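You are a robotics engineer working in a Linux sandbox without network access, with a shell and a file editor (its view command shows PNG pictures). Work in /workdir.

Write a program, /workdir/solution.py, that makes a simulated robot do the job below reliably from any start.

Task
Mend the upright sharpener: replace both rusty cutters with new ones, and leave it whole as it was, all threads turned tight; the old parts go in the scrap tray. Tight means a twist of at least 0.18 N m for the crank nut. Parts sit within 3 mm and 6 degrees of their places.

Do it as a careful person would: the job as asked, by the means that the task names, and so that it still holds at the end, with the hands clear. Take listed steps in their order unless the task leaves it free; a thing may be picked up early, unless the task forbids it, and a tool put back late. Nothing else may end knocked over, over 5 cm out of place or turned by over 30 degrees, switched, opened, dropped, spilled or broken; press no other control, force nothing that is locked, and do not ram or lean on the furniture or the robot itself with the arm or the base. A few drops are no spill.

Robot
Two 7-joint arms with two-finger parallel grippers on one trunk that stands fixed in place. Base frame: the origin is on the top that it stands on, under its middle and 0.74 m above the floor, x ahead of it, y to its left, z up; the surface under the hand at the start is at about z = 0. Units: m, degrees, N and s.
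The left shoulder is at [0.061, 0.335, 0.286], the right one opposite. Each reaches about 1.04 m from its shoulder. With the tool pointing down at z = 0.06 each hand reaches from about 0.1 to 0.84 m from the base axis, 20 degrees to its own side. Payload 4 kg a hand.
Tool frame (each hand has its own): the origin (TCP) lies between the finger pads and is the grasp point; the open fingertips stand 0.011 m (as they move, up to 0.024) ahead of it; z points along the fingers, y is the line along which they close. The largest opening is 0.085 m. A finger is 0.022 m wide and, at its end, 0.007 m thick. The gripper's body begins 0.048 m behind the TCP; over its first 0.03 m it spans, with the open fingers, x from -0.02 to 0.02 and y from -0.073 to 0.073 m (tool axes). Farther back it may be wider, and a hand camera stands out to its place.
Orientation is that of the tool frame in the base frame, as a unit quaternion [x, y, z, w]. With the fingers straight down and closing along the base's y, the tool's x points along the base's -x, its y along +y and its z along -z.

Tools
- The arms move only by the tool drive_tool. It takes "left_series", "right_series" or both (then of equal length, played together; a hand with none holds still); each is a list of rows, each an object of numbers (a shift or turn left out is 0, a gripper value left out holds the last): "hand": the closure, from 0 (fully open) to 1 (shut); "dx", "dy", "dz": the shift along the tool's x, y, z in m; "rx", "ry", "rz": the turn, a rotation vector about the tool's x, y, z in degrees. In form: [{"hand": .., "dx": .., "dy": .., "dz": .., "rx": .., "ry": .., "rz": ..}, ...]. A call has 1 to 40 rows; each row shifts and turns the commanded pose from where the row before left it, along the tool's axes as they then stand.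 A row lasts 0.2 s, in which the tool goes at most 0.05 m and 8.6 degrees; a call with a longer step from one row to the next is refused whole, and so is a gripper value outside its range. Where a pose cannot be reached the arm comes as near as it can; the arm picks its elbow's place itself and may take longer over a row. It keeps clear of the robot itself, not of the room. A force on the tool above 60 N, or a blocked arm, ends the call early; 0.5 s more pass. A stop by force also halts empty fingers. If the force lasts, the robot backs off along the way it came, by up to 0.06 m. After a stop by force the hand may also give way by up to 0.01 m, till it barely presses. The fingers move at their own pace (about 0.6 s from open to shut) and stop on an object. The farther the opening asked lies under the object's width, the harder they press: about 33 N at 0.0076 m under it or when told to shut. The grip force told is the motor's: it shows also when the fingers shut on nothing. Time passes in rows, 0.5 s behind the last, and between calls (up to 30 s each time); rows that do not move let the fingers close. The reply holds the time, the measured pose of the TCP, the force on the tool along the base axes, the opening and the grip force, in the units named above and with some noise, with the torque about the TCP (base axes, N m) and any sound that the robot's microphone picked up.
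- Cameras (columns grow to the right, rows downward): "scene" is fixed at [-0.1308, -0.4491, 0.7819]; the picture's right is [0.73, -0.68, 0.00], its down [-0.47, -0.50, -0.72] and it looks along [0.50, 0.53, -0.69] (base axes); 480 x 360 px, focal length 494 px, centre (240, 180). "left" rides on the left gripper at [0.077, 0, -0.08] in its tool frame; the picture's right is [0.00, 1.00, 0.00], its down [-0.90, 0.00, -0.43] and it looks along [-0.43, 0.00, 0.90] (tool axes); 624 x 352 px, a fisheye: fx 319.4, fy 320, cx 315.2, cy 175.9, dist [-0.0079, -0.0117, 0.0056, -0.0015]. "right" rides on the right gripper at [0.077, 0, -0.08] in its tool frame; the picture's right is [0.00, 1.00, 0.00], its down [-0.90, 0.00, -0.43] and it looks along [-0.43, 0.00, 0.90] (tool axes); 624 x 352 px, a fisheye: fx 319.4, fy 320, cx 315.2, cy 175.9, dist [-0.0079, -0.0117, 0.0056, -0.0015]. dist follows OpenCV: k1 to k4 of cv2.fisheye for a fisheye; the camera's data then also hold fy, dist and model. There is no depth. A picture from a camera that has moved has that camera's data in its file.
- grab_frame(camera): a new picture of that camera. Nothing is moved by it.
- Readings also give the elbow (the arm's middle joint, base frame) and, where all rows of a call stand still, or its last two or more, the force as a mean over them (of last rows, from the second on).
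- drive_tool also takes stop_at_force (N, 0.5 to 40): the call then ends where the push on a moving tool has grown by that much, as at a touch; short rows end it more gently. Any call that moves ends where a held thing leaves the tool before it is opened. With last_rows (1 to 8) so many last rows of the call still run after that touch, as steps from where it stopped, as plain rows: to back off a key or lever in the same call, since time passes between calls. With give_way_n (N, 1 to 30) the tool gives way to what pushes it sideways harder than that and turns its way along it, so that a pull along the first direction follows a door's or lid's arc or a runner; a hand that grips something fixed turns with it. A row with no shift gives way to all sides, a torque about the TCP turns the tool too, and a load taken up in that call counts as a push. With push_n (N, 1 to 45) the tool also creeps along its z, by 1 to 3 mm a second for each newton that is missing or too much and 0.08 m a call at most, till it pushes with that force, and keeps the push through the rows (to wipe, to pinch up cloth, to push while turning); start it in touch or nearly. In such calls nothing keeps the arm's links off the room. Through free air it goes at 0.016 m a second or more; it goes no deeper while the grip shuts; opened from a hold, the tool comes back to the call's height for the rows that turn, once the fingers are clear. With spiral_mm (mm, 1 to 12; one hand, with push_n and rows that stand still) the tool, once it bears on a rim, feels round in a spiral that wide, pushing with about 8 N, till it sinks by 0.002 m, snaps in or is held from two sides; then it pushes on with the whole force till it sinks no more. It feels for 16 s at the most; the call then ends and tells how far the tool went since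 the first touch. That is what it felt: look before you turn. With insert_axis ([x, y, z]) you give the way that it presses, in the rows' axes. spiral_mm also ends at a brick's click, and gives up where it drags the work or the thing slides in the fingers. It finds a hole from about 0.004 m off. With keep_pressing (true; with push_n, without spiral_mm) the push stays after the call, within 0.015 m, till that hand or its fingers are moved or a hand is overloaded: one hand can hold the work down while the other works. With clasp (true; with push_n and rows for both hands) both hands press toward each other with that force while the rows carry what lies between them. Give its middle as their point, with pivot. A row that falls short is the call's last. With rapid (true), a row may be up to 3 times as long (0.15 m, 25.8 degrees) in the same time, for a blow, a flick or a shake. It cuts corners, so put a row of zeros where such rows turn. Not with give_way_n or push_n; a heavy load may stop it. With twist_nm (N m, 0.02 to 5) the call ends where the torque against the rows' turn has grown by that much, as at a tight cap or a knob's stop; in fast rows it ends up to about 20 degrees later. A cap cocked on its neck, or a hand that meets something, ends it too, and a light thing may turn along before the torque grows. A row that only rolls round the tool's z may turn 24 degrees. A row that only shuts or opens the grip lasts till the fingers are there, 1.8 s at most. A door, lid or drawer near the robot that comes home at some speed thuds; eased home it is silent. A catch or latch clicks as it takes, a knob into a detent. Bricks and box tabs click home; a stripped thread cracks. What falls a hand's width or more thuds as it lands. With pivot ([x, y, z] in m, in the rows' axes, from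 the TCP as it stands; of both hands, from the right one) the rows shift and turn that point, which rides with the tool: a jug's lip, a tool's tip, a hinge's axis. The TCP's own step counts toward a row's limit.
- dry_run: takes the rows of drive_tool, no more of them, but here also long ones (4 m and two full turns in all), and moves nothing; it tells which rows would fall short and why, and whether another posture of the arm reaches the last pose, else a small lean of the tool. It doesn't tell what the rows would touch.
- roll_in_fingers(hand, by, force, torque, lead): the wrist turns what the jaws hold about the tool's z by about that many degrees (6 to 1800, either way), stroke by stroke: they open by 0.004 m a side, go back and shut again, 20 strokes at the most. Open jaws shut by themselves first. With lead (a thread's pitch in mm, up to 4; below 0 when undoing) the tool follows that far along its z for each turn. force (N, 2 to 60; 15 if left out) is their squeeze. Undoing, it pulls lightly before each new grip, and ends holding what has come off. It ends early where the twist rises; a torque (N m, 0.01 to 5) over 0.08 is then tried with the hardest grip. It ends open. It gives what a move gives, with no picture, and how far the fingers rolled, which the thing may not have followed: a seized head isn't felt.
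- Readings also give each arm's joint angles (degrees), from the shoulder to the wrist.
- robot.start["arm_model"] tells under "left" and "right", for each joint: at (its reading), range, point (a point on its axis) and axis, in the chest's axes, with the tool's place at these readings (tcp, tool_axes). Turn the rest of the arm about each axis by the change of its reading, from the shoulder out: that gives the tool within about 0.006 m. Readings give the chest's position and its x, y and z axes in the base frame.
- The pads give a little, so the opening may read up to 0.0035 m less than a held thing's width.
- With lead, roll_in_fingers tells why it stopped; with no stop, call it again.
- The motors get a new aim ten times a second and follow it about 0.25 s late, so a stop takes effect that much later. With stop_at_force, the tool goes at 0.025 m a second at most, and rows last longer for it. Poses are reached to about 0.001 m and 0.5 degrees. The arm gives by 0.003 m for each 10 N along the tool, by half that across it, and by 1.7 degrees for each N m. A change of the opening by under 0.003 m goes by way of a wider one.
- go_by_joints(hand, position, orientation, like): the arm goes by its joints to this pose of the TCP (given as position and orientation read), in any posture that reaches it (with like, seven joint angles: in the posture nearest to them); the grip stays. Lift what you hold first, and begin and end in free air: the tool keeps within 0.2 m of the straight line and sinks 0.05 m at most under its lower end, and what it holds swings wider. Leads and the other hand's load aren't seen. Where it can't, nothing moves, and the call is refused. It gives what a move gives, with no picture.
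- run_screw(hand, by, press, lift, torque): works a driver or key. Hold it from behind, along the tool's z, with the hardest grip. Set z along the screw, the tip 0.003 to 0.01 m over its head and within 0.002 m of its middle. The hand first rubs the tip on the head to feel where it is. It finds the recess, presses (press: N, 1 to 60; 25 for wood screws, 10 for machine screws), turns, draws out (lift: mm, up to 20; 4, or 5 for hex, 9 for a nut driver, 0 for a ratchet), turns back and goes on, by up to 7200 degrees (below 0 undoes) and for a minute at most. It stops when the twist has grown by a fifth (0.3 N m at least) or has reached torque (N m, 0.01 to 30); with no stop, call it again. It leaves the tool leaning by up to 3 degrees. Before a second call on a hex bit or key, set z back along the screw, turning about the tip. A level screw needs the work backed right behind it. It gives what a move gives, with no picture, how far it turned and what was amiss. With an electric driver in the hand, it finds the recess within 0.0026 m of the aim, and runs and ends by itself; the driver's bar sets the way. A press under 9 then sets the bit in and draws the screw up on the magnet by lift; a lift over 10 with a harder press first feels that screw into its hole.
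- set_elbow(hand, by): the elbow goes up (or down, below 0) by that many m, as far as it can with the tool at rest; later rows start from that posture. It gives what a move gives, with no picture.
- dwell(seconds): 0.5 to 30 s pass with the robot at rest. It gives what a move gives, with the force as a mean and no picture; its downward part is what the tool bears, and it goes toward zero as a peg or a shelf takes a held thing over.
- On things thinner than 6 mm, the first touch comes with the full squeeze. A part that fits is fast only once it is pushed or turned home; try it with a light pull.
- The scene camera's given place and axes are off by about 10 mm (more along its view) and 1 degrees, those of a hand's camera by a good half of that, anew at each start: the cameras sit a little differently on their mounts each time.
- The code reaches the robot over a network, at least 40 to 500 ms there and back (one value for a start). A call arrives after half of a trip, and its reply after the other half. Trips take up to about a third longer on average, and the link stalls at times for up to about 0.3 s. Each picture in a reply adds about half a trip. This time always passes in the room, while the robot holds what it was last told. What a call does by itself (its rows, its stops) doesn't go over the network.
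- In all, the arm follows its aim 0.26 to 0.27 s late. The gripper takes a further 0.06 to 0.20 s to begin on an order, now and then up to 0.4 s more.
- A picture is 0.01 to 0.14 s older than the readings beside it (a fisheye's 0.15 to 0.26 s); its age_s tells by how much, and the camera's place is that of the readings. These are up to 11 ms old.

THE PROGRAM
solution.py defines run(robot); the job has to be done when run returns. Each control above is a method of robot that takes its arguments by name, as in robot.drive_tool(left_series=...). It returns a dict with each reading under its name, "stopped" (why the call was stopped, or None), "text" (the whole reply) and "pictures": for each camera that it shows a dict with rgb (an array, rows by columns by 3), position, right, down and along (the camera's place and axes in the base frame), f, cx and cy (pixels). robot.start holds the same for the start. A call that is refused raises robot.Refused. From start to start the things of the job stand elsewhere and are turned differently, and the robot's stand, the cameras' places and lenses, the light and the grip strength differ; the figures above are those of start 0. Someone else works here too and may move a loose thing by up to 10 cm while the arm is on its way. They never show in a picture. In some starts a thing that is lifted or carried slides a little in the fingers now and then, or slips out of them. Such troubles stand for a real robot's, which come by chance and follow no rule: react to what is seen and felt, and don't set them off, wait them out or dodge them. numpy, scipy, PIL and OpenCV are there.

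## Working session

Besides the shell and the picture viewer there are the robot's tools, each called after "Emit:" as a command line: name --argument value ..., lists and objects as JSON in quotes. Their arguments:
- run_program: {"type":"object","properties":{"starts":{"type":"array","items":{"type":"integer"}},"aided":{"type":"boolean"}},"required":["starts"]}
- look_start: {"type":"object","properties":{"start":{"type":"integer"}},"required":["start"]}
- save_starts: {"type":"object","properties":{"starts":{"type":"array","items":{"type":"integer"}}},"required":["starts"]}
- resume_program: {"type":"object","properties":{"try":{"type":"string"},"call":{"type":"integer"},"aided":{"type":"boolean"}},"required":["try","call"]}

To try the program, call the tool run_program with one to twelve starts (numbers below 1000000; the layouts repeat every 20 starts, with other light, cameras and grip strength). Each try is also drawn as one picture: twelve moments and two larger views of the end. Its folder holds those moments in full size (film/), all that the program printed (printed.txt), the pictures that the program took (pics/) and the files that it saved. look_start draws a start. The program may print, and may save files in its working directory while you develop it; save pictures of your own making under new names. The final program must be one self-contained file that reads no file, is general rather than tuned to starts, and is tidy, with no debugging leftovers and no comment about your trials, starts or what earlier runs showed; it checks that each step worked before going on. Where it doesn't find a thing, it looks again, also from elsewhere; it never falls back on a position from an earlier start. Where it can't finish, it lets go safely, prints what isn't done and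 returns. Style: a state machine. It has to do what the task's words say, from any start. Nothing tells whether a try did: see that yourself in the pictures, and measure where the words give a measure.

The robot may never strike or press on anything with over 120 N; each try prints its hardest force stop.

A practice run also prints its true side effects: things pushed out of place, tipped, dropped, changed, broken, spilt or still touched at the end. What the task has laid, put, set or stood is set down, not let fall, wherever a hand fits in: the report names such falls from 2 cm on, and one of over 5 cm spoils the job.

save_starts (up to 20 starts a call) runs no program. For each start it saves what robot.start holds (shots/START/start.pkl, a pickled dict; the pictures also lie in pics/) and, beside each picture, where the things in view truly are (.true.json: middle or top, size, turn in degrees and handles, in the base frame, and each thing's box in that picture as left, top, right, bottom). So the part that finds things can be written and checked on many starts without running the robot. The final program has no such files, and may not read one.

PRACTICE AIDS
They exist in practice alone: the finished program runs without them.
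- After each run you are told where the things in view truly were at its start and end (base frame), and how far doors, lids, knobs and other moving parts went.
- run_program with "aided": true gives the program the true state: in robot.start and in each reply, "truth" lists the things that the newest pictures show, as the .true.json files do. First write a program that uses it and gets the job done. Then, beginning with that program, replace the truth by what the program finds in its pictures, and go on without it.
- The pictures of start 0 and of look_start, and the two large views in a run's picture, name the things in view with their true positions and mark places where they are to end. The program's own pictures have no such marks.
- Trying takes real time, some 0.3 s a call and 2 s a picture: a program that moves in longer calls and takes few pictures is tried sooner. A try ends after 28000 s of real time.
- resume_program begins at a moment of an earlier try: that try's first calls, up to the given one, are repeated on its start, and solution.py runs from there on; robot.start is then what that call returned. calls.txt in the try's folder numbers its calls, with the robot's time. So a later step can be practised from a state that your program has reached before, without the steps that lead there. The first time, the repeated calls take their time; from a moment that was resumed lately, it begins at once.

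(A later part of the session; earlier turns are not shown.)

```bash
cd /workdir/dev; cat p0_head.py p1_arm.py p5_hand.py
```

```text
"""Mend the upright sharpener: take it apart, swap its two cutters, and put it together again.

The right hand does the work and its camera all the looking; the left arm only keeps out of the way.
Lengths are in metres and angles in degrees, in the base frame, unless a name says otherwise.
"""
import copy
import itertools
import math
from contextlib import contextmanager, suppress
from dataclasses import dataclass, replace
from enum import Enum
from functools import cached_property, partial

import cv2
import numpy as np
from scipy.optimize import least_squares
from scipy.spatial.transform import Rotation
# ---------------------------------------------------------------- geometry

UP = np.array([0.0, 0.0, 1.0])
TOOL_DOWN = np.diag([-1.0, 1.0, -1.0])


def turn(axis, degrees):
    return Rotation.from_euler(axis, degrees, degrees=True).as_matrix()


def tool_axes(yaw, pitch=0.0):
    """Fingers down, the camera behind the heading `yaw`; `pitch` leans the wrist toward that heading."""
    return turn("z", yaw) @ TOOL_DOWN @ turn("y", pitch)


def yaw_and_pitch(axes):
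    return bearing(axes[:, 1]) - 90, math.degrees(math.asin(axes[2, 0]))


def heading(yaw):
    return np.array([math.cos(math.radians(yaw)), math.sin(math.radians(yaw)), 0.0])


def bearing(v):
    return math.degrees(math.atan2(v[1], v[0]))


def wrap(angle, period=360.0):
    return (angle + period / 2) % period - period / 2


def unit(v):
    return v / (np.linalg.norm(v, axis=-1, keepdims=True) + 1e-12)


def at_height(p, z):
    return np.array([p[0], p[1], z], float)


def flat_distance(a, b):
    return float(np.hypot(a[0] - b[0], a[1] - b[1]))


@dataclass
class Pose:
    position: np.ndarray
    yaw: float
    pitch: float = 0.0

    @property
    def axes(self):
        return tool_axes(self.yaw, self.pitch)

    def raised(self, by):
        return replace(self, position=self.position + by * UP)

    def lifted_to(self, z):
        return replace(self, position=at_height(self.position, z))

    def toward(self, goal, step, swing):
        """Even steps from here to the goal, none longer than `step` metres and `swing` degrees."""
        first, last = (np.r_[pose.position, pose.yaw, pose.pitch] for pose in (self, goal))
        count = max(np.linalg.norm((last - first)[:3]) / step, np.hypot(*(last - first)[3:]) / swing)
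        return [Pose(row[:3], *row[3:]) for row in np.linspace(first, last, max(1, math.ceil(count - 1e-6)) + 1)[1:]]


class Trouble(Exception):
    """A step did not work out. `redo` is the state to go on with, if it is not the one that failed."""

    def __init__(self, text, redo=None):
        super().__init__(text)
        self.redo = redo


class OutOfReach(Trouble):
    """The arm fell short of a pose without touching anything."""


# ---------------------------------------------------------------- the arm

MAX_OPENING = 0.0855
UPPER_ARM, FOREARM, WRIST_TO_TCP, LINK_RADIUS = 0.421, 0.314, 0.310, 0.055
EASY_REACH = 0.40
FELL_SHORT = "out of reach"
GIVE = np.array([0.00015, 0.00015, 0.0003])     # metres for each newton


def closure(opening):
    return float(np.clip(1 - opening / MAX_OPENING, 0, 1))


class Arm:
    """One arm. Rows start from the commanded pose, so it keeps an estimate of that: `aim`."""

    def __init__(self, robot, side):
        self.robot, self.side, self.reply = robot, side, robot.start
        self.shoulder = np.array(robot.start["chest position"]) + robot.start["arm_model"][side]["point"][1]
        self.adopt_reading()

    def reading(self, name):
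        return self.reply[f"{self.side}_{name}"]

    @property
    def position(self):
        return np.array(self.reading("position"), float)

    @property
    def axes(self):
        return Rotation.from_quat(self.reading("orientation")).as_matrix()

    @property
    def force(self):
        return np.array(self.reading("contact_force"), float)

    @property
    def opening(self):
        return self.reading("grip_width")

    def adopt_reading(self):
        pose = Pose(self.position - GIVE * self.force, *yaw_and_pitch(self.axes))
        self.aim, self.aim_axes, self.doubt = self.wound(pose), self.axes, 0.002 ** 2

    def wrist_bearing(self, pose):
        return bearing(pose.position - WRIST_TO_TCP * pose.axes[:, 2] - self.shoulder)

    def wound(self, pose):
        """The same pose, its yaw changed by whole turns to the one that the last joint can hold."""
        middle = self.wrist_bearing(pose) - 180
        return replace(pose, yaw=middle + wrap(pose.yaw - middle))

    def easy_arc(self, start, end):
        """Upright poses from which the tool can turn to any yaw, round the shoulder from near the start to near the end."""
        first, last = ((self.wrist_bearing(pose), pose.position[2], pose.yaw) for pose in (start, end))
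        return [Pose(at_height(self.shoulder + EASY_REACH * heading(around), z), yaw)
                for around, z, yaw in np.linspace(first, last, 2 + int(abs(last[0] - first[0]) / 45))]

    def posture(self, positions, axes):
        """Elbow and wrist, from the shoulder. The elbow stands high, but sinks to the side of a steep lean."""
        wrist = positions - WRIST_TO_TCP * axes[:, 2] - self.shoulder
        span = np.linalg.norm(wrist, axis=-1, keepdims=True)
        along = (UPPER_ARM ** 2 - FOREARM ** 2 + span ** 2) / (2 * span)
        outward = unit(UP - wrist[..., 2:] * wrist / span ** 2)
        if yaw_and_pitch(axes)[1] > 45:
            outward = np.cross(outward, unit(wrist))
            outward *= -np.sign(outward @ axes[:, 2:])
        return along * unit(wrist) + np.sqrt(np.maximum(UPPER_ARM ** 2 - along ** 2, 0)) * outward, wrist

    def strain(self, positions, axes):
        """How awkward these poses are: 0 at ease, 1 close to a joint's limit or to the arm itself."""
        elbow, wrist = self.posture(positions, axes)
        span = np.linalg.norm(wrist, axis=-1)
        x, y, z = np.moveaxis(unit(wrist - elbow) @ axes, -1, 0)
        measures = ((span, 0.62, 0.71), (span, 0.33, 0.265), ((elbow[..., :2] * unit(wrist[..., :2])).sum(axis=-1), 0.08, 0.01),
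                    (np.degrees(np.arccos(z)), 90, 110), (np.degrees(np.abs(np.arctan2(y, x))), 100, 150),
                    (np.degrees(np.abs(np.arctan2(wrist[..., 1], wrist[..., 0]))), 80, 125),
                    (np.linalg.norm((positions - self.shoulder)[..., :2], axis=-1), 0.17, 0.125))
        return np.max([np.maximum((value - easy) / (limit - easy), 0) for value, easy, limit in measures], axis=0)

    def links(self, positions, axes):
        """Points along the upper arm and the forearm, for each position."""
        elbow, wrist = self.posture(positions, axes)
        return self.shoulder + np.hstack([np.linspace(elbow / 2, elbow, 5, axis=1), np.linspace(elbow, wrist, 7, axis=1)])

    def drive(self, rows, **options):
        """Returns why the rows were cut short, or None."""
        self.reply = self.robot.drive_tool(**{f"{self.side}_series": rows}, **options)
        return self.reply["stopped"]

    def rows_through(self, waypoints, step, swing):
        rows, last, axes = [], self.aim, self.aim_axes
        for goal in waypoints:
            for pose in last.toward(goal, step, swing):
                shift = axes.T @ (pose.position - last.position)
                twist = Rotation.from_matrix(axes.T @ pose.axes).as_rotvec(degrees=True)
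                pieces = max(1, math.ceil(np.linalg.norm(twist) / 8.55))
                rows += [dict(zip(("dx", "dy", "dz", "rx", "ry", "rz"), map(float, np.r_[shift, twist] / pieces)))] * pieces
                last, axes = pose, pose.axes
        return rows

    def move(self, *waypoints, opening=None, step=0.04, swing=8.0, **options):
        """Go through the poses. Returns why it was stopped, or None on arrival."""
        rows = self.rows_through(waypoints, step, swing)
        if opening is not None:
            rows[0] = dict(rows[0], hand=closure(opening))
        stopped = None
        while rows and not stopped:
            stopped, rows = self.drive(rows[:40], **options), rows[40:]
        return self.arrive(waypoints[-1], stopped, 0.0006 if step <= 0.005 or "stop_at_force" in options else 0.003)

    def arrive(self, goal, stopped, scatter):
        """Weigh the reading, which scatters that much, against the pose that was asked for."""
        miss = self.position - GIVE * self.force - goal.position
        skew = Rotation.from_matrix(goal.axes.T @ self.axes).as_rotvec()
        if stopped or np.linalg.norm(miss) > 0.008 or np.linalg.norm(skew) > 0.06:
            self.adopt_reading()
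            return stopped or FELL_SHORT
        gain = self.doubt / (self.doubt + scatter ** 2)
        self.aim = replace(goal, position=goal.position + gain * miss)
        self.aim_axes = goal.axes @ Rotation.from_rotvec(gain * skew).as_matrix()
        self.doubt = (1 - gain) * self.doubt + 0.0002 ** 2
        return None

    def roll(self, degrees, rise=0.0, swing=8.0, **options):
        """Turn the upright tool anticlockwise, seen from above, while it rises. Faster rows would fling the elbow."""
        count = max(1, math.ceil(abs(degrees) / swing))
        stopped = self.drive([{"rz": -degrees / count, "dz": -rise / count}] * count, **options)
        return self.arrive(replace(self.aim.raised(rise), yaw=self.aim.yaw + degrees), stopped, 0.003)

    def go_by_joints(self, pose, like):
        self.reply = self.robot.go_by_joints(hand=self.side, position=list(map(float, pose.position)), like=like,
                                             orientation=list(map(float, Rotation.from_matrix(pose.axes).as_quat())))
        self.adopt_reading()

    def set_opening(self, opening):
        self.drive([{"hand": closure(opening)}])
        return self.opening
# ---------------------------------------------------------------- grips

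PAD_TO_TIP = 0.009          # from the middle of what the pads hold to the fingertips
TRAVEL_HEIGHT = 0.150       # all that is carried stays above this
HOVER = 0.040               # the fingers clear a thing when they are this far over their grip
LEAN, STEEP = 22.0, 55.0
FINGER_PROFILE = ((0, 0.008), (0.008, 0.012), (0.018, 0.016), (0.031, 0.025), (0.043, 0.034), (0.054, 0.048))
WRIST_PROFILE = ((0.074, 0.045), (0.13, 0.05), (0.17, 0.06), (0.23, 0.08), (0.31, 0.08))


def tip_reach(opening):
    """How far the fingertips stand ahead of the TCP."""
    return 0.024 - 0.013 * (opening / MAX_OPENING) ** 2


def hand_points(opening):
    """Points over the fingers, the gripper's body, the camera and the wrist, in the tool frame."""
    def slab(xs, ys, z):
        return lift(np.add.outer(xs, 1j * np.asarray(ys)).ravel(), z)

    def fingers(back, thickness):
        inner = opening / 2
        ys = np.array([inner, inner + thickness / 2, min(inner + thickness, 0.073)])
        return slab((-0.011, 0, 0.011), np.r_[ys, -ys], tip_reach(opening) - back)

    parts = [fingers(back, thickness) for back, thickness in FINGER_PROFILE]
    parts += [slab(np.linspace(-0.02, 0.02, 4), np.linspace(-0.073, 0.073, 13), -0.044)]
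    parts += [slab(np.linspace(0.045, 0.105, 6), np.linspace(-0.045, 0.045, 8), z) for z in (-0.056, -0.13)]
    parts += [lift(radius * CIRCLE, -back) for back, radius in WRIST_PROFILE]
    return np.vstack(parts)


@dataclass
class Grip(Pose):
    """The hand's pose relative to a thing whose middle is the origin and whose yaw is 0."""
    width: float = 0.0

    @property
    def opening(self):
        return min(self.width + 0.017, MAX_OPENING)

    @property
    def style(self):
        return self.yaw, self.pitch, self.width

    def at(self, middle, yaw):
        return Pose(middle + turn("z", yaw) @ self.position, yaw + self.yaw, self.pitch)

    def on(self, thing):
        return self.at(thing.middle, thing.yaw)


def grip_at(thing, hold, yaw, pitch):
    """Brings the pads to the hold, or as near as the floor under the thing lets the fingertips come."""
    across, _, ahead = tool_axes(yaw, pitch).T
    tip = turn("z", -thing.yaw) @ thing.axes @ hold.point / 1000 + PAD_TO_TIP * ahead
    tip[2] = max(tip[2], 0.0025 + 0.011 * abs(across[2]) - thing.depth)
    return Grip(tip - tip_reach(hold.width / 1000) * ahead, yaw, pitch, hold.width / 1000)


def usual_grip(thing, yaw=0.0, pitch=0.0):
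    """The grip in which an upright part is taken out and put in; for one that is not, the grip to roll it over."""
    if thing.upright:
        return grip_at(thing, thing.rest.holds[0], yaw, pitch)
    return grip_at(thing, thing.rest.roll_over, 0.0, STEEP)


def grips_for(thing, lean=0.0):
    """The ways to take a loose thing from above, each with a cost."""
    for rank, hold in enumerate(thing.rest.holds):
        for yaw, pitch in itertools.product(hold.yaws, (0, -LEAN, LEAN)):
            grip = grip_at(thing, hold, yaw, pitch)
            cost = 1.5 * (rank + abs(pitch - lean) / LEAN) + abs(yaw) / (120 if thing.rest.period and thing.upright else 900)
            for shift, more in ((0 * UP, 0.0), (0.003 * UP, 1.2), (0.006 * heading(yaw), 3.0), (-0.006 * heading(yaw), 3.0)):
                yield replace(grip, position=grip.position + shift), cost + more


@dataclass
class Load:
    """What the hand holds, with its middle at the origin and its yaw 0, and how."""
    thing: Thing
    grip: Grip

    @property
    def name(self):
        return self.thing.kind.name

    def points(self):
        return (np.vstack(self.thing.solids())[::3] + 0.001 * UP - self.grip.position) @ self.grip.axes

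    def rolled_over(self):
        """The same hold once the wrist has swung the thing from its side upright, or from its head on to its side."""
        kind, rest = self.thing.kind, self.thing.rest
        swing = kind.rests[int(rest.angles[1] > 90)].axes @ rest.axes.T
        grip = Grip(swing @ self.grip.position, *yaw_and_pitch(swing @ self.grip.axes), self.grip.width)
        return Load(replace(self.thing, axes=swing @ self.thing.axes), grip)


# ---------------------------------------------------------------- the working hand

class Hand:
    """The right hand with its camera, and what it knows of the bench."""

    def __init__(self, robot):
        self.robot, self.arm = robot, Arm(robot, "right")
        self.mount = np.zeros(6)
        self.things, self.load = [], None
        self.tried_grips, self.misses = [], 0       # since the last good grasp
        self.snags = []                             # spots that have given trouble
        self.clutter = np.zeros(PLAN.shape[:2], np.float32)

    # ---- planning

    def room(self, *without, caution=1.0):
        heights = np.maximum(caution * self.clutter, heights_of([thing for thing in self.things if thing not in without]))
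        heights[:, [0, -1]] = TALLEST       # anything may stand to either side of the plan
        for post in self.arm.shoulder * np.array([(1, 1, 0), (0, 0, 0), (1, -1, 0)]):
            heights[cells_near(post, 0.06)] = 1.0
        return Room(heights)

    def snag_count(self, spots):
        """How many snags were met at each spot; those nearby count in part."""
        return sum(np.maximum(1 - np.linalg.norm((spots - snag)[..., :2], axis=-1) / 0.12, 0) for snag in self.snags)

    @contextmanager
    def noting_snag(self, spot):
        """Remember the spot if the hand runs into trouble there; a lost load is not the spot's fault."""
        load = self.load
        try:
            yield
        except Trouble:
            if self.load is load:
                self.snags.append(spot)
            raise

    def points(self, opening):
        return np.vstack([hand_points(opening)] + ([self.load.points()] if self.load else []))

    @staticmethod
    def travel_level(points, axes):
        return TRAVEL_HEIGHT - (points @ axes[2]).min()

    def ease(self, room, grip, middles, yaw, ample=0.012, load=None):
        """How well the hand can come down to that grip on a thing at each of the middles; -inf if not at all."""
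        shut = hand_points(grip.width)
        points = np.vstack([hand_points(grip.opening), shut[shut[:, 2] > 0]] + ([load.points()] if load else []))
        pose = grip.at(np.atleast_2d(middles), yaw)
        over = pose.position * (1, 1, 0) + self.travel_level(points, pose.axes) * UP
        strain = np.maximum(self.arm.strain(pose.position, pose.axes), self.arm.strain(over, pose.axes))
        gap = room.clearance(pose.position[:, None] + points @ pose.axes.T)
        if grip.pitch == STEEP:
            links = self.arm.links(pose.position, pose.axes) - (LINK_RADIUS + ample) * UP
            gap = np.minimum(gap, room.clearance(links) - LINK_RADIUS)
        return np.where((strain < 1.25) & (gap > 0.002), 4 * np.minimum(gap / ample, 1) - strain - 8 * (strain > 1), -np.inf)

    def best_grip(self, thing, lean=0.0):
        """Grips that have just failed, that may graze the thing itself or that count on low clutter come last."""
        def merit(grip, cost):
            safe, daring = (self.ease(room, grip, thing.middle, thing.yaw)[0] for room in rooms)
            pose = grip.on(thing)
            grazes = thing.covers(pose.position + hand_points(grip.opening) @ pose.axes.T)
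            return max(safe, daring - 6) - cost - 3 * self.tried_grips.count(grip.style) - 5 * grazes

        rooms = [self.room(thing, caution=caution) for caution in (1.0, 0.6)]
        grip, cost = max(grips_for(thing, lean), key=lambda choice: merit(*choice))
        if not np.isfinite(merit(grip, cost)):
            raise Trouble(f"the hand has no way to the {thing.kind.name}")
        self.tried_grips.append(grip.style)
        return grip

    def best_site(self, room, spots, yaws, next_grip=None, costs=0.0):
        """The load where it can be set down best and, if possible, be taken again with `next_grip`."""
        merits = np.array([self.ease(room, self.load.grip, spots, yaw, 0.025, self.load) for yaw in yaws])
        merits -= costs + 15 * self.snag_count(spots)
        if next_grip:
            weight = 3 if next_grip.pitch == STEEP else 1
            merits += weight * np.maximum([self.ease(room, next_grip, spots, yaw, 0.025) for yaw in yaws], -5)
        if not np.isfinite(merits).any():
            raise Trouble(f"there is no room for the {self.load.name}")
        i, k = np.unravel_index(merits.argmax(), merits.shape)
        return self.load.thing.moved(spots[k], yaws[i])

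    # ---- moving

    def move(self, *waypoints, **options):
        stopped = self.arm.move(*waypoints, **options)
        self.check_load()
        return stopped

    def go(self, *waypoints, **options):
        stopped = self.move(*waypoints, **options)
        if stopped:
            raise (OutOfReach if stopped == FELL_SHORT else Trouble)(f"the hand did not get through ({stopped})")

    def glide(self, pose, force=6.0, **options):
        """Go there slowly, expecting to touch nothing."""
        self.go(self.arm.wound(pose), stop_at_force=force, **options)

    def touch(self, pose, early, late, force=3.0):
        """Come down till something is met, between `early` over the pose and `late` under it; returns how far over."""
        pose = self.arm.wound(pose)
        if not (self.move(pose.raised(early), stop_at_force=force + 2)
                or self.move(pose.raised(-late), step=0.002, stop_at_force=force)):
            raise Trouble("nothing was met where it should be")
        return self.arm.position[2] - pose.position[2]

    def sink(self, pose, slack):
        """Bring the load down to the pose; if it hangs on the way, press, then feel round. Returns how far over it stays."""
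        height = self.touch(pose, 0.005, 0.014)
        for feeling in ({}, {"spiral_mm": 5}):
            if height > slack:
                self.arm.drive([{}, {}], push_n=8, **feeling)
                self.arm.adopt_reading()
                self.check_load()
                height = self.arm.position[2] - pose.position[2]
                if height > slack and self.arm.force[2] < 3:
                    height = self.touch(pose, min(height, 0.005), 0.014)
        return height

    def check_load(self):
        if self.load and self.arm.opening < max(self.load.grip.width - 0.006, 0.0005):
            name, self.load = self.load.name, None
            raise Trouble(f"the {name} slipped from the fingers")

    def route(self, goal, points):
        """The way over everything to the goal or to a place right above it, round what would strain the arm."""
        def aloft(pose):
            return pose.lifted_to(max(pose.position[2], self.travel_level(points, pose.axes)))

        def cost(route):
            poses = [pose for first, last in zip(route, route[1:]) for pose in first.toward(last, 0.02, 15)]
            gaps = np.array([room.clearance(pose.position + points @ pose.axes.T) for pose in poses])
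            strains = np.array([self.arm.strain(pose.position, pose.axes) for pose in poses])
            steps = 0.01 + 2 * np.maximum(strains - 0.5, 0) ** 2 + np.maximum(1 - gaps / 0.015, 0)
            return 5 * route[0].position[2] + steps.sum()

        room, start, end = self.room(), aloft(self.arm.aim), aloft(goal)
        detours = ([], [replace(end, position=start.position)], [replace(start, position=end.position)],
                   [aloft(pose) for pose in self.arm.easy_arc(start, end)])
        routes = [[pose.raised(extra) for pose in (start, *detour, end)] for extra in (0, 0.06, 0.14) for detour in detours]
        return [*min(routes, key=cost), end]

    def travel(self, goal, opening=None):
        start, *route = self.route(self.arm.wound(goal), self.points(max(self.arm.opening, opening or 0)))
        if start.position[2] > self.arm.aim.position[2] + 0.002:
            self.go(start)
        self.go(*route, opening=opening)

    # ---- looking

    def look(self):
        self.arm.drive([{}])
        self.check_load()
        shot = self.robot.grab_frame(camera=self.arm.side)["pictures"][self.arm.side]
        return Picture(shot, self.arm.opening, self.mount)

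    def refit(self, thing, pictures, reach, swing=12):
        """Correct a known thing's pose by the pictures. Returns by how much."""
        seen = thing.fitted(pictures, reach, swing)
        if seen.score < PLAUSIBLE:
            raise Trouble(f"the {thing.kind.name} is not seen where it was")
        shift = flat_distance(seen.middle, thing.middle)
        thing.middle, thing.axes = seen.middle, seen.axes
        return shift

    def close_in(self, thing, grip):
        """Bring the open fingers just over a loose thing, looking on the way. Returns the pictures."""
        self.travel(grip.on(thing), grip.opening)
        pictures = [self.look()]
        self.refit(thing, pictures, 0.012)
        for _ in range(3):
            self.glide(grip.on(thing).raised(HOVER))
            pictures.append(self.look())
            if self.refit(thing, pictures[-1:], 0.006, 6) < 0.003:
                return pictures
        self.refit(thing, pictures, 0.006, 6)       # they disagree one by one
        return pictures

    # ---- taking and putting

    def squeeze(self, grip, name):
        if not max(grip.width - 0.005, 0.0005) < self.arm.set_opening(0) < grip.width + 0.003:
            self.arm.set_opening(grip.opening)
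            raise Trouble(f"the fingers did not close on the {name}")

    def grasp(self, thing, grip):
        """From above, come down round the thing and close on it."""
        pose = self.arm.wound(grip.on(thing))
        if flat_distance(pose.position, self.arm.aim.position) > 0.001:
            self.glide(pose.lifted_to(self.arm.aim.position[2]))
        self.glide(pose, force=4.0)
        self.squeeze(grip, thing.kind.name)
        self.hold(thing, grip)

    def hold(self, thing, grip):
        """Note how the thing sits in the fingers, which have drawn it to their middle."""
        miss, across = self.arm.position - grip.on(thing).position, self.arm.aim.axes[:, 1]
        miss = turn("z", -thing.yaw) @ (miss - (miss @ across) * across)
        self.load = Load(thing.moved(np.zeros(3), 0), replace(grip, position=grip.position + miss))
        self.things.remove(thing)
        self.tried_grips, self.misses = [], 0

    def lift_off(self, height):
        self.glide(self.arm.aim.raised(height), force=15.0)

    def pick(self, thing, lean=0.0):
        grip = self.best_grip(thing, lean)
        self.close_in(thing, grip)
        self.grasp(thing, grip)
        self.lift_off(0.02)

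    def release(self, thing):
        """Ease off, open and rise clear, leaving the load as this thing."""
        if self.arm.force[2] > 3:
            self.move(self.arm.aim.raised(GIVE[2] * (self.arm.force[2] - 1)), step=0.002)
        grip, self.load = self.load.grip, None
        self.things.append(thing)
        self.arm.set_opening(grip.opening)
        with suppress(OutOfReach):      # feeling round leaves the commanded pose a little aside
            self.glide(self.arm.aim.raised(HOVER))

    def set_down(self, site):
        """Stand the load there and see that it stays, where the camera can tell."""
        pose = self.load.grip.on(site)
        with self.noting_snag(site.middle):
            self.travel(pose)
            if self.touch(pose, 0.008, 0.015) > 0.015:
                raise Trouble(f"the {self.load.name} cannot be brought down there")
        thing = site.settled()
        self.release(thing)
        if pose.pitch > -30:
            self.refit(thing, [self.look()], 0.008)

    def park(self, near, facing):
        """Set the load down on the bare table, with space around it and within reach of its usual grip."""
        room, thing = self.room(), self.load.thing
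        spots = PLAN[::4, ::4][WORK_AREA[::4, ::4]]
        space = room.clearance(spots[:, None]) - thing.kind.radius
        spots, space = spots[space > 0.015], space[space > 0.015]
        yaws = facing + np.arange(-180, 180, 15)
        costs = (np.abs(yaws - facing)[:, None] / 180 + 3 * np.linalg.norm((spots - near)[:, :2], axis=1)
                 + 40 * np.maximum(0.06 - space, 0))
        self.set_down(self.best_site(room, spots + thing.depth * UP, yaws, usual_grip(thing), costs))
```

```bash
cd /workdir/dev; cat p6_job.py
```

```text
# ---------------------------------------------------------------- the job

REST_HEIGHT = 0.35
LEFT_REST = (Pose(np.array([0.40, 0.58, REST_HEIGHT]), 125), [-35, 20, 0, 85, 0, 75, 90])
RIGHT_REST = (Pose(np.array([0.44, -0.32, REST_HEIGHT]), -85), [5, 15, 0, 95, 0, 70, 90])
SURVEY = [Pose(np.array(row[:3]), *row[3:]) for row in (
    (0.42, -0.38, 0.28, -50, 0), (0.42, -0.30, 0.28, -170, 0), (0.38, -0.08, 0.26, -180, 0), (0.36, 0.16, 0.26, -180, 0),
    (0.27, 0.19, 0.26, -140, 0), (0.28, 0.12, 0.25, 0, 15), (0.32, -0.07, 0.25, -10, 15), (0.34, -0.28, 0.24, -60, 20))]
INVENTORY = {TRAY: 1, BOARD: 1, BELL: 1, CRANK: 1, NUT: 1, RUSTY_CUTTER: 2, NEW_CUTTER: 2}

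THREAD_PITCH = 0.00175
THREAD_LENGTH = 0.011       # how far the nut rises before it is off
STROKE = 270.0
NUT_GRIP = usual_grip(Thing(NUT, np.zeros(3), np.eye(3)))
SNUG, TIGHT = 0.12, 0.26    # N m; the task asks for 0.18
NUT_DRAG = 1.5              # how far tightening the nut takes the crank along
MAX_TROUBLES = 10


class State(Enum):
    FIND_SHARPENER = "finding the sharpener"
    REMOVE_NUT = "taking off the crank nut"
    REMOVE_CRANK = "taking off the crank"
    REMOVE_BELL = "taking off the bell housing"
    SCRAP_CUTTERS = "putting the rusty cutters in the scrap tray"
    FIT_CUTTERS = "fitting the new cutters"
    FIT_BELL = "fitting the bell housing"
    FIT_CRANK = "fitting the crank"
    FIT_NUT = "fitting and tightening the crank nut"
    INSPECT = "the last check"
    RECOVER = "looking again"
    MAKE_WAY = "moving a part out of the way"
    GIVE_UP = "giving up"
    DONE = "done"


WANTED = {State.SCRAP_CUTTERS: RUSTY_CUTTER, State.FIT_CUTTERS: NEW_CUTTER, State.FIT_BELL: BELL, State.FIT_CRANK: CRANK}


class Repair:
    """The state machine. Each state works from what is known of the bench, so it can be run again."""

    def __init__(self, robot):
        self.hand, self.left = Hand(robot), Arm(robot, "left")
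        self.arm = self.hand.arm
        self.stand = self.crank_yaw = None
        self.foreign = None     # the cells that things foreign to the job covered at first
        self.shifted = []       # the kinds of parts that were moved out of the way
        self.interrupted, self.troubles = None, 0

    def run(self):
        handlers = {
            State.FIND_SHARPENER: self.find_sharpener, State.REMOVE_NUT: self.remove_nut,
            State.REMOVE_CRANK: self.remove_crank, State.REMOVE_BELL: self.remove_bell,
            State.SCRAP_CUTTERS: self.scrap_cutters, State.FIT_CUTTERS: self.fit_cutters,
            State.FIT_BELL: self.fit_bell, State.FIT_CRANK: self.fit_crank, State.FIT_NUT: self.fit_nut,
            State.INSPECT: self.inspect, State.RECOVER: self.recover, State.MAKE_WAY: self.make_way,
            State.GIVE_UP: self.give_up}
        state = State.FIND_SHARPENER
        while state is not State.DONE:
            try:
                state = handlers[state]()
            except (Trouble, self.hand.robot.Refused) as trouble:
                print(f"Trouble while {state.value}: {trouble}")
                self.troubles += 1
                self.hand.misses += 1
                if state not in (State.RECOVER, State.MAKE_WAY):
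                    self.interrupted = getattr(trouble, "redo", None) or state
                state = State.RECOVER if self.troubles <= MAX_TROUBLES else State.GIVE_UP

    # ---- what is where

    def seats(self, kind):
        """Things of this kind as they sit in the sharpener."""
        offsets = (PIN_OFFSET, -PIN_OFFSET) if kind in (NEW_CUTTER, RUSTY_CUTTER) else (0,)
        axes = turn("z", self.crank_yaw) if kind is CRANK else self.stand.axes
        return [Thing(kind, self.stand.place(np.array([offset, 0, kind.seat])), axes) for offset in offsets]

    def is_mounted(self, thing):
        return flat_distance(thing.middle, self.stand.middle) < 0.025 and thing.middle[2] > 0.04

    def is_scrapped(self, thing):
        return any((np.abs((thing.middle - tray.middle) @ tray.axes)[:2] < (0.07, 0.05)).all() for tray in self.known(TRAY))

    def known(self, kind):
        return [thing for thing in self.hand.things if thing.kind is kind]

    def mounted(self, kind):
        return [thing for thing in self.known(kind) if self.is_mounted(thing)]

    def free_seats(self, kind):
        return [seat for seat in self.seats(kind)
                if kind.seat and all(np.linalg.norm(seat.middle - thing.middle) > 0.005 for thing in self.hand.things)]

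    def loose(self, kind):
        things = [thing for thing in self.known(kind) if not self.is_mounted(thing)]
        if not things:
            raise Trouble(f"no {kind.name} was found")
        return max(things, key=lambda thing: thing.upright + thing.score)

    # ---- looking round

    def survey(self):
        """Pictures of the whole bench, from other places each time."""
        shift, pictures = 0.03 * min(self.troubles, 1) * heading(137.5 * self.troubles), []
        for pose in SURVEY:
            self.hand.travel(replace(pose, position=pose.position + shift), opening=0)
            pictures.append(self.hand.look())
        return pictures

    def views_of(self, point):
        """Close pictures from four sides and from above; the hand leans or rises where it lacks reach or room."""
        point, room, pictures = at_height(point, 0), self.hand.room(), []
        stances = [Grip(0.175 * UP, bearing(point - self.arm.shoulder) - turned, 0, 0.029) for turned in (70, 150, 230, 310)]
        stances.append(Grip(0.27 * UP - tool_axes(-50, 15) @ CAMERA_IN_TOOL, -50, 15, 0.029))
        for stance in stances:
            for higher, lean in itertools.product((0, 0.12), (0, -LEAN, LEAN)):
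                tried = replace(stance.raised(higher), pitch=stance.pitch + lean)
                if self.hand.ease(room, tried, point, 0)[0] > 3:
                    with suppress(OutOfReach):
                        self.hand.travel(tried.at(point, 0), tried.opening)
                    pictures.append(self.hand.look())
                    break
        return pictures

    def seen_in_seat(self, seat, pictures):
        """The part as the pictures show it there. The nut may stand high, the crank sag or point elsewhere."""
        views = best_views(pictures, seat.middle)
        if seat.kind is not CRANK:
            return seat.fitted(views, 0.002, rise=THREAD_LENGTH if seat.kind is NUT else 0.0)
        rough = [Thing(CRANK_ARM, seat.middle, turn("z", yaw)).fitted(views, 0.002, 10) for yaw in range(-180, 180, 20)]
        arm = max(rough, key=lambda thing: thing.score).fitted(views, 0.001, 3, tilt=5)
        yaw = bearing(arm.place(np.array(KNOB.point) / 1000) - seat.middle)
        return replace(seat.moved(seat.middle, yaw), score=arm.score)

    def confirm(self, kinds, pictures, redo=None):
        """See that the sharpener holds these kinds of parts. Returns them as seen."""
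        parts = [self.seen_in_seat(seat, pictures) for kind in kinds for seat in self.mounted(kind)]
        for part in parts:
            if part.score < SEATED:
                raise Trouble(f"the {part.kind.name} is not seen in its seat", redo)
        return parts

    def take_stock(self, pictures, doubted=()):
        """Find all that is not known to be in the sharpener, and what else is in the way. Returns what had to be sought."""
        things, first, sought = self.hand.things, self.foreign is None, []
        loose = [thing for thing in things if thing is not self.stand and not self.is_mounted(thing)]
        in_place = [thing.fitted(best_views(pictures, thing.middle), 0.004, 6) for thing in loose]
        sure = [seen for thing, seen in zip(loose, in_place) if seen.score > CONVINCING and thing not in doubted]
        things[:] = [self.stand, *filter(self.is_mounted, things), *sure]
        for kind, count in INVENTORY.items():
            for seat in self.free_seats(kind):
                if len(self.known(kind)) < count and self.seen_in_seat(seat, pictures).score > SEATED + kind.decoy:
                    things.append(seat)
            missing = count - len(self.known(kind))
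            if missing:
                area, foreign = (WORK_AREA, too_wide_for(kind, pictures, things)) if first else (WIDER_AREA, self.foreign)
                faint = [thing for thing in in_place if thing.kind is kind and thing not in things]
                found = [thing for thing in best_apart(faint + search(kind, missing, pictures, things, area, foreign), missing)
                         if thing.score > (CONVINCING if first else PLAUSIBLE)]
                for thing, before in zip(found, faint):
                    if thing.rest is before.rest and not thing.rest.period:
                        thing.axes = before.axes        # a round thing's heading cannot be seen
                things += found
                sought += found
        self.hand.clutter = clutter(pictures, things)
        if first:
            if len(self.known(NEW_CUTTER)) < 2 or not self.known(TRAY):
                raise Trouble("the new cutters and the tray are not all seen")
            self.foreign = self.hand.clutter > 0
        return sought

    def strays(self):
        """The two largest spots round the sharpener that were bare at first and now lie under something unknown."""
        around = cells_near(self.stand.middle, 0.4) & ~cells_near(self.arm.shoulder, 0.17)
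        new = (self.hand.clutter > 0) & ~widened(self.foreign, 0.009) & around
        spots = blobs(cv2.morphologyEx(new.astype(np.uint8), cv2.MORPH_OPEN, disc(2)))
        return [PLAN[spot].mean(axis=0) for spot in itertools.islice(spots, 2)]

    def feel_top(self):
        """The height of the nut's top. Near home the spindle's tip is felt instead; that counts as home."""
        pose = Pose(at_height(self.stand.middle, NUT_HOME + tip_reach(0)), self.stand.yaw)
        self.hand.travel(pose.raised(0.022), opening=0)
        top = NUT_HOME + self.hand.touch(pose, 0.018, 0.005)
        self.hand.go(pose.raised(0.022))
        return top if top > SPINDLE_TIP + 0.0007 else NUT_HOME

    # ---- moving parts

    def park(self):
        self.hand.park(self.stand.middle, self.crank_yaw)

    def unmount(self, thing, grip):
        """Draw a part up off its pin or the spindle."""
        self.hand.travel(grip.on(thing), grip.opening)
        self.hand.grasp(thing, grip)
        self.hand.lift_off(SPINDLE_TIP + 0.003 - (thing.middle[2] - thing.depth))

    def roll_over(self, thing, least_ease):
        """Swing a thing toward upright; if that cannot be done with that ease where it lies, lay it where it can."""
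        grip = self.hand.best_grip(thing)
        pictures = self.hand.close_in(thing, grip)
        flutes = slant(thing, pictures[1:], -1) - slant(thing, pictures[1:], 1) if thing.kind is NEW_CUTTER else 1
        if flutes < 0:
            thing.axes = turn("z", 180) @ thing.axes
            grip = Grip(turn("z", 180) @ grip.position, grip.yaw + 180, grip.pitch, grip.width)
        ease = self.hand.ease(self.hand.room(thing), usual_grip(thing), thing.middle, thing.yaw)[0]
        steep = abs(flutes) > 0.12 and ease - 5 * self.hand.snag_count(thing.middle) > least_ease
        with self.hand.noting_snag(thing.middle):
            if steep:
                grip = usual_grip(thing)
                self.hand.travel(grip.on(thing), grip.opening)
            self.hand.grasp(thing, grip)
        self.hand.lift_off(0.02)
        if steep:
            self.hand.load = self.hand.load.rolled_over()
        self.park()

    def seated_load(self, seat):
        """The load in the seat, turned as the hand can put it there; None if the grip will not do."""
        thing, grip = self.hand.load.thing, self.hand.load.grip
        if grip.pitch or grip.width != usual_grip(thing).width or thing.axes[2, 2] < 0.999:
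            return None
        hand_square = seat.yaw - grip.yaw + np.array([0, 180])
        for yaw in {CRANK: [seat.yaw], BELL: [seat.yaw, *hand_square]}.get(thing.kind, hand_square):
            pose = grip.at(seat.middle, yaw)
            if self.arm.strain(pose.position, pose.axes) < 0.8:
                return thing.moved(seat.middle, yaw)
        return None

    def fetch(self, seat):
        """Take a loose part in a grip that lets it into its seat. Returns it as it will sit there."""
        for attempt in range(8):
            thing = self.loose(seat.kind)
            if not thing.upright:
                self.roll_over(thing, 2.5 - 0.75 * attempt)
                continue
            self.hand.pick(thing)
            seated = self.seated_load(seat)
            if seated:
                return seated
            self.park()
        raise Trouble(f"no good grip on the {seat.kind.name} was found")

    def mount(self, seat, entry, slack=0.004, proud=0.0):
        """Lower a loose part till it stands `proud` over its seat. It first meets its pin `entry` higher."""
        seated = self.fetch(seat)
        pose = self.hand.load.grip.on(seated).raised(proud)
        self.hand.travel(pose)
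        self.hand.glide(pose.raised(entry + 0.012))
        if self.hand.sink(pose, slack) > slack + 0.004:
            raise Trouble(f"the {seat.kind.name} does not go down into its seat")
        self.hand.release(seated)

    def scrap(self):
        """Stand the load in the tray, after a look at where the tray is now."""
        tray, load = self.loose(TRAY), self.hand.load
        inside = lift(np.add.outer(np.linspace(-0.044, 0.044, 12), 1j * np.linspace(-0.024, 0.024, 7)).ravel(), 0)
        for looked in (False, True):
            spots = tray.place(inside) * (1, 1, 0) + (TRAY_FLOOR + load.thing.depth) * UP
            site = self.hand.best_site(self.hand.room(tray), spots, np.arange(-180, 180, 15))
            if not looked:
                self.hand.travel(load.grip.on(site))
                self.hand.refit(tray, [self.hand.look()], 0.015)
        self.hand.set_down(site)

    def swing_crank(self, crank, yaw):
        """Turn the mounted crank by its knob."""
        grip = grip_at(crank, KNOB, 0, 0)
        self.hand.travel(grip.on(crank), grip.opening)
        self.hand.glide(grip.on(crank), force=4.0)
        self.hand.squeeze(grip, "crank's knob")
        by = wrap(yaw - crank.yaw)
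        for part in np.linspace(0, by, math.ceil(abs(by) / 10) + 1)[1:]:
            self.hand.glide(grip.at(crank.middle, crank.yaw + part), force=8.0, step=0.002)
        self.arm.set_opening(grip.opening)
        self.hand.glide(self.arm.aim.raised(HOVER))

    # ---- the nut

    def round_the_nut(self, top, end):
        """Open fingers round the nut, the wrist wound to one end (+1 or -1) of its stroke."""
        yaw = bearing(self.stand.middle - self.arm.shoulder) - 180 + end * STROKE / 2
        pose = NUT_GRIP.at(at_height(self.stand.middle, top - NUT.height / 2), yaw)
        self.hand.travel(pose, NUT_GRIP.opening)
        self.hand.glide(pose)
        return pose

    def turn_nut(self, degrees, follow=True, **options):
        """One stroke, anticlockwise. Returns why it was stopped, or None."""
        self.hand.squeeze(NUT_GRIP, NUT.name)
        return self.arm.roll(degrees, follow * THREAD_PITCH * degrees / 360, **options)

    def wind_back(self, pose):
        self.arm.set_opening(NUT_GRIP.opening)
        if self.arm.roll(pose.yaw - self.arm.aim.yaw):
            raise Trouble("the open fingers met something beside the nut")
        if np.linalg.norm(self.arm.aim.position - pose.position) > 0.0007:
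            self.hand.glide(pose)

    def nut_is_fast(self):
        """Try the nut with a light pull; a free one is left lifted."""
        before = self.arm.position[2]
        self.arm.move(self.arm.aim.raised(0.010), step=0.0015, stop_at_force=7)
        return self.arm.position[2] - before < 0.004

    def lift_nut(self, rest):
        """Take the free nut, which the fingers hold that way up, off the spindle."""
        nut, = self.mounted(NUT)
        nut.middle, nut.axes = self.arm.position - NUT_GRIP.position, turn("z", self.arm.aim.yaw) @ rest.axes
        self.hand.hold(nut, NUT_GRIP)
        self.hand.lift_off(0.010)

    def unscrew(self):
        top, rise = self.feel_top(), THREAD_PITCH * STROKE / 360
        pose = self.round_the_nut(top, -1)
        while top < NUT_HOME + THREAD_LENGTH + 3 * rise:
            if self.turn_nut(STROKE):
                raise Trouble("the nut does not turn")
            top, pose = top + rise, pose.raised(rise)
            if top > NUT_HOME + THREAD_LENGTH - rise and not self.nut_is_fast():
                return self.lift_nut(NUT.rests[0])
            self.wind_back(pose)
        raise Trouble("the nut does not come off")

    def start_thread(self, pose):
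        """Press and turn till the nut has caught; turn it back if it binds."""
        for _ in range(3):
            cocked = self.turn_nut(-STROKE, follow=False, push_n=4, twist_nm=SNUG)
            self.arm.adopt_reading()
            fast = not cocked and self.nut_is_fast()
            if cocked:
                self.arm.roll(pose.yaw - self.arm.aim.yaw)
            elif not fast:
                self.hand.touch(self.arm.aim, 0.0, 0.016)
            self.wind_back(pose)
            if fast:
                return
        raise Trouble("the nut does not catch the thread")

    def check_thread(self, pose):
        """A nut that sits low must be on the thread; upside down it only slides over it."""
        self.hand.squeeze(NUT_GRIP, NUT.name)
        if not self.nut_is_fast():
            self.lift_nut(NUT.rests[-1])
            raise Trouble("the nut slides over the thread and has to be turned over", State.FIT_CRANK)
        self.wind_back(pose)

    def run_down(self, pose, top):
        """Screw the nut down till it is snug, slowly over the last part."""
        while top > NUT_HOME - 0.004:
            near = top < NUT_HOME + 0.0025
            stroke, swing = (200.0, 5.0) if near else (STROKE, 8.0)
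            snug = self.turn_nut(-stroke, swing=swing, twist_nm=SNUG)
            top -= THREAD_PITCH * stroke / 360
            self.wind_back(pose.lifted_to(max(top, NUT_HOME - 0.001) - NUT.height / 2 + NUT_GRIP.position[2]))
            if snug and near:
                return
        raise Trouble("the nut does not get snug")

    def tighten(self):
        """Turn till the twist is there, and once more to see that the nut stays put."""
        for _ in range(4):
            start = self.arm.aim.yaw
            reached = self.turn_nut(-40.0, follow=False, swing=1.0, twist_nm=TIGHT)
            turned = start - self.arm.aim.yaw
            self.arm.set_opening(NUT_GRIP.opening)
            if reached and turned < 3:
                return
        raise Trouble("the nut does not get tight")

    # ---- the states

    def find_sharpener(self):
        for arm, (pose, posture) in ((self.left, LEFT_REST), (self.arm, RIGHT_REST)):
            if arm.aim.position[2] < REST_HEIGHT:
                arm.move(arm.aim.lifted_to(REST_HEIGHT))
            arm.go_by_joints(pose, posture)
        pictures = self.survey()
        guess = next(sharpener_guesses(pictures), None)
        if guess is None:
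            raise Trouble("the sharpener is not seen")
        close = self.views_of(guess.middle)
        stand = calibrate(pictures + close, self.hand.mount, guess)
        if stand is None:
            raise Trouble("the sharpener's screws and nut are not made out")
        stand.axes = turn("z", wrap(stand.yaw + 90, 180) - 90)
        crank = self.seen_in_seat(Thing(CRANK, stand.middle + CRANK.seat * UP, stand.axes), close)
        if crank.score < SEATED:
            raise Trouble("the crank is not made out")
        self.stand, self.crank_yaw = stand, crank.yaw
        self.hand.things[:] = [seat for kind in (RUSTY_CUTTER, BELL, CRANK, NUT) for seat in self.seats(kind)]
        self.take_stock(pictures + close)
        return State.REMOVE_NUT

    def remove_nut(self):
        if self.mounted(NUT):
            self.unscrew()
            self.park()
        return State.REMOVE_CRANK

    def remove_crank(self):
        for crank in self.mounted(CRANK):
            self.unmount(crank, usual_grip(crank))
            self.park()
        return State.REMOVE_BELL

    def remove_bell(self):
        for bell in self.mounted(BELL):
            self.unmount(bell, usual_grip(bell))
            self.park()
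        self.confirm([RUSTY_CUTTER], self.views_of(self.stand.middle))
        return State.SCRAP_CUTTERS

    def scrap_cutters(self):
        for cutter in self.known(RUSTY_CUTTER):
            if self.is_mounted(cutter):
                self.unmount(cutter, usual_grip(cutter, bearing(self.stand.middle - cutter.middle) - cutter.yaw, -LEAN))
            elif not self.is_scrapped(cutter):
                self.hand.pick(cutter, -LEAN)
            else:
                continue
            self.scrap()
        return State.FIT_CUTTERS

    def fit_cutters(self):
        for seat in self.free_seats(NEW_CUTTER):
            self.mount(seat, entry=0.030)
        if not self.mounted(BELL):
            self.confirm([NEW_CUTTER], self.views_of(self.stand.middle))
        return State.FIT_BELL

    def fit_bell(self):
        for seat in self.free_seats(BELL):
            self.mount(seat, entry=0.097)
        return State.FIT_CRANK

    def fit_crank(self):
        for seat in self.free_seats(CRANK):
            self.mount(seat, entry=0.030)
        for _ in range(0 if self.mounted(NUT) else 3):
            crank, = self.confirm([CRANK], self.views_of(self.stand.middle))
            if abs(wrap(self.crank_yaw + NUT_DRAG - crank.yaw)) < 2:
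                break
            self.swing_crank(crank, self.crank_yaw + NUT_DRAG)
        return State.FIT_NUT

    def fit_nut(self):
        for seat in self.free_seats(NUT):
            self.mount(seat, entry=0.005, slack=0.002, proud=THREAD_LENGTH)
        top = self.feel_top()
        pose = self.round_the_nut(top, 1)
        if top > NUT_HOME + THREAD_LENGTH - 0.002:
            self.start_thread(pose)
            top -= THREAD_PITCH * STROKE / 360
        else:
            self.check_thread(pose)
        self.run_down(pose, top)
        self.tighten()
        return State.INSPECT

    def inspect(self):
        if self.feel_top() > NUT_HOME:
            raise Trouble("the nut stands too high", State.REMOVE_NUT)
        close = self.views_of(self.stand.middle)
        _, crank = self.confirm([NUT, CRANK], close)
        if abs(wrap(crank.yaw - self.crank_yaw)) > 5:
            raise Trouble("the crank has turned away", State.REMOVE_NUT)
        self.take_stock(close + self.survey())
        if sum(map(self.is_scrapped, self.known(RUSTY_CUTTER))) < 2:
            raise Trouble("the tray is not seen to hold both rusty cutters", State.SCRAP_CUTTERS)
        print("The sharpener is mended.")
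        return State.DONE

    def let_go(self):
        """Empty the hand without dropping anything, and take it away."""
        if self.hand.load:
            self.rest_arm()
            self.park()
        if self.arm.reading("gripper_force") > 2:
            self.arm.set_opening(self.arm.opening + 0.014)
        self.rest_arm()

    def rest_arm(self):
        """Rise clear and bring back the working posture, from which the elbow strays in awkward reaches."""
        with suppress(OutOfReach):
            self.hand.glide(self.arm.aim.lifted_to(max(self.arm.aim.position[2], 0.21)), force=20.0)
        at_ease = self.arm.easy_arc(self.arm.aim, self.arm.aim)[0].lifted_to(REST_HEIGHT)
        for way in (self.hand.travel, self.hand.glide):     # a cramped arm may only get straight out
            with suppress(OutOfReach):
                way(at_ease)
                break
        self.arm.go_by_joints(*RIGHT_REST)

    def recover(self):
        self.let_go()
        if self.stand is None:
            return State.FIND_SHARPENER
        pictures = self.survey() + self.views_of(self.stand.middle)
        sought = self.take_stock(pictures)
        spots = [thing.middle for thing in sought]
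        if len(self.hand.things) <= sum(INVENTORY.values()) or any(thing.score < CERTAIN for thing in sought):
            spots += self.strays()
        for spot in spots:
            pictures += self.views_of(spot)
            self.rest_arm()
        if spots:
            self.take_stock(pictures, sought)
        if self.hand.misses >= 2 and self.interrupted in WANTED:
            return State.MAKE_WAY
        return State.REMOVE_NUT if self.interrupted is State.FIND_SHARPENER else self.interrupted

    def make_way(self):
        """Move a part that hems in the wanted one or, if that is not clearly seen, may hide it."""
        kind, self.hand.misses = WANTED[self.interrupted], 0
        parts = [thing for thing in self.hand.things
                 if thing.kind.seat and not self.is_mounted(thing) and not self.is_scrapped(thing)]
        wanted = [part for part in parts if part.kind is kind]
        if len(self.known(kind)) == INVENTORY[kind] and all(part.score > CONVINCING for part in wanted):
            parts = [part for part in parts if any(part.gap_to(other) < 0.04 for other in wanted)]
        parts = [part for part in parts if part.kind is not kind]
        if not parts:
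            return self.interrupted
        part = min(parts, key=lambda part: (self.shifted.count(part.kind), part.score))
        self.shifted.append(part.kind)
        self.hand.snags.append(part.middle)
        self.hand.pick(part)
        self.park()
        return State.RECOVER

    def give_up(self):
        for _ in range(3):
            with suppress(Trouble, self.hand.robot.Refused):
                self.let_go()
                break
        else:
            print("The hand is not clear.")
        steps = list(State)
        print("Not done:", "; ".join(state.value for state in steps[steps.index(self.interrupted):steps.index(State.RECOVER)]))
        return State.DONE


def run(robot):
    Repair(robot).run()
```

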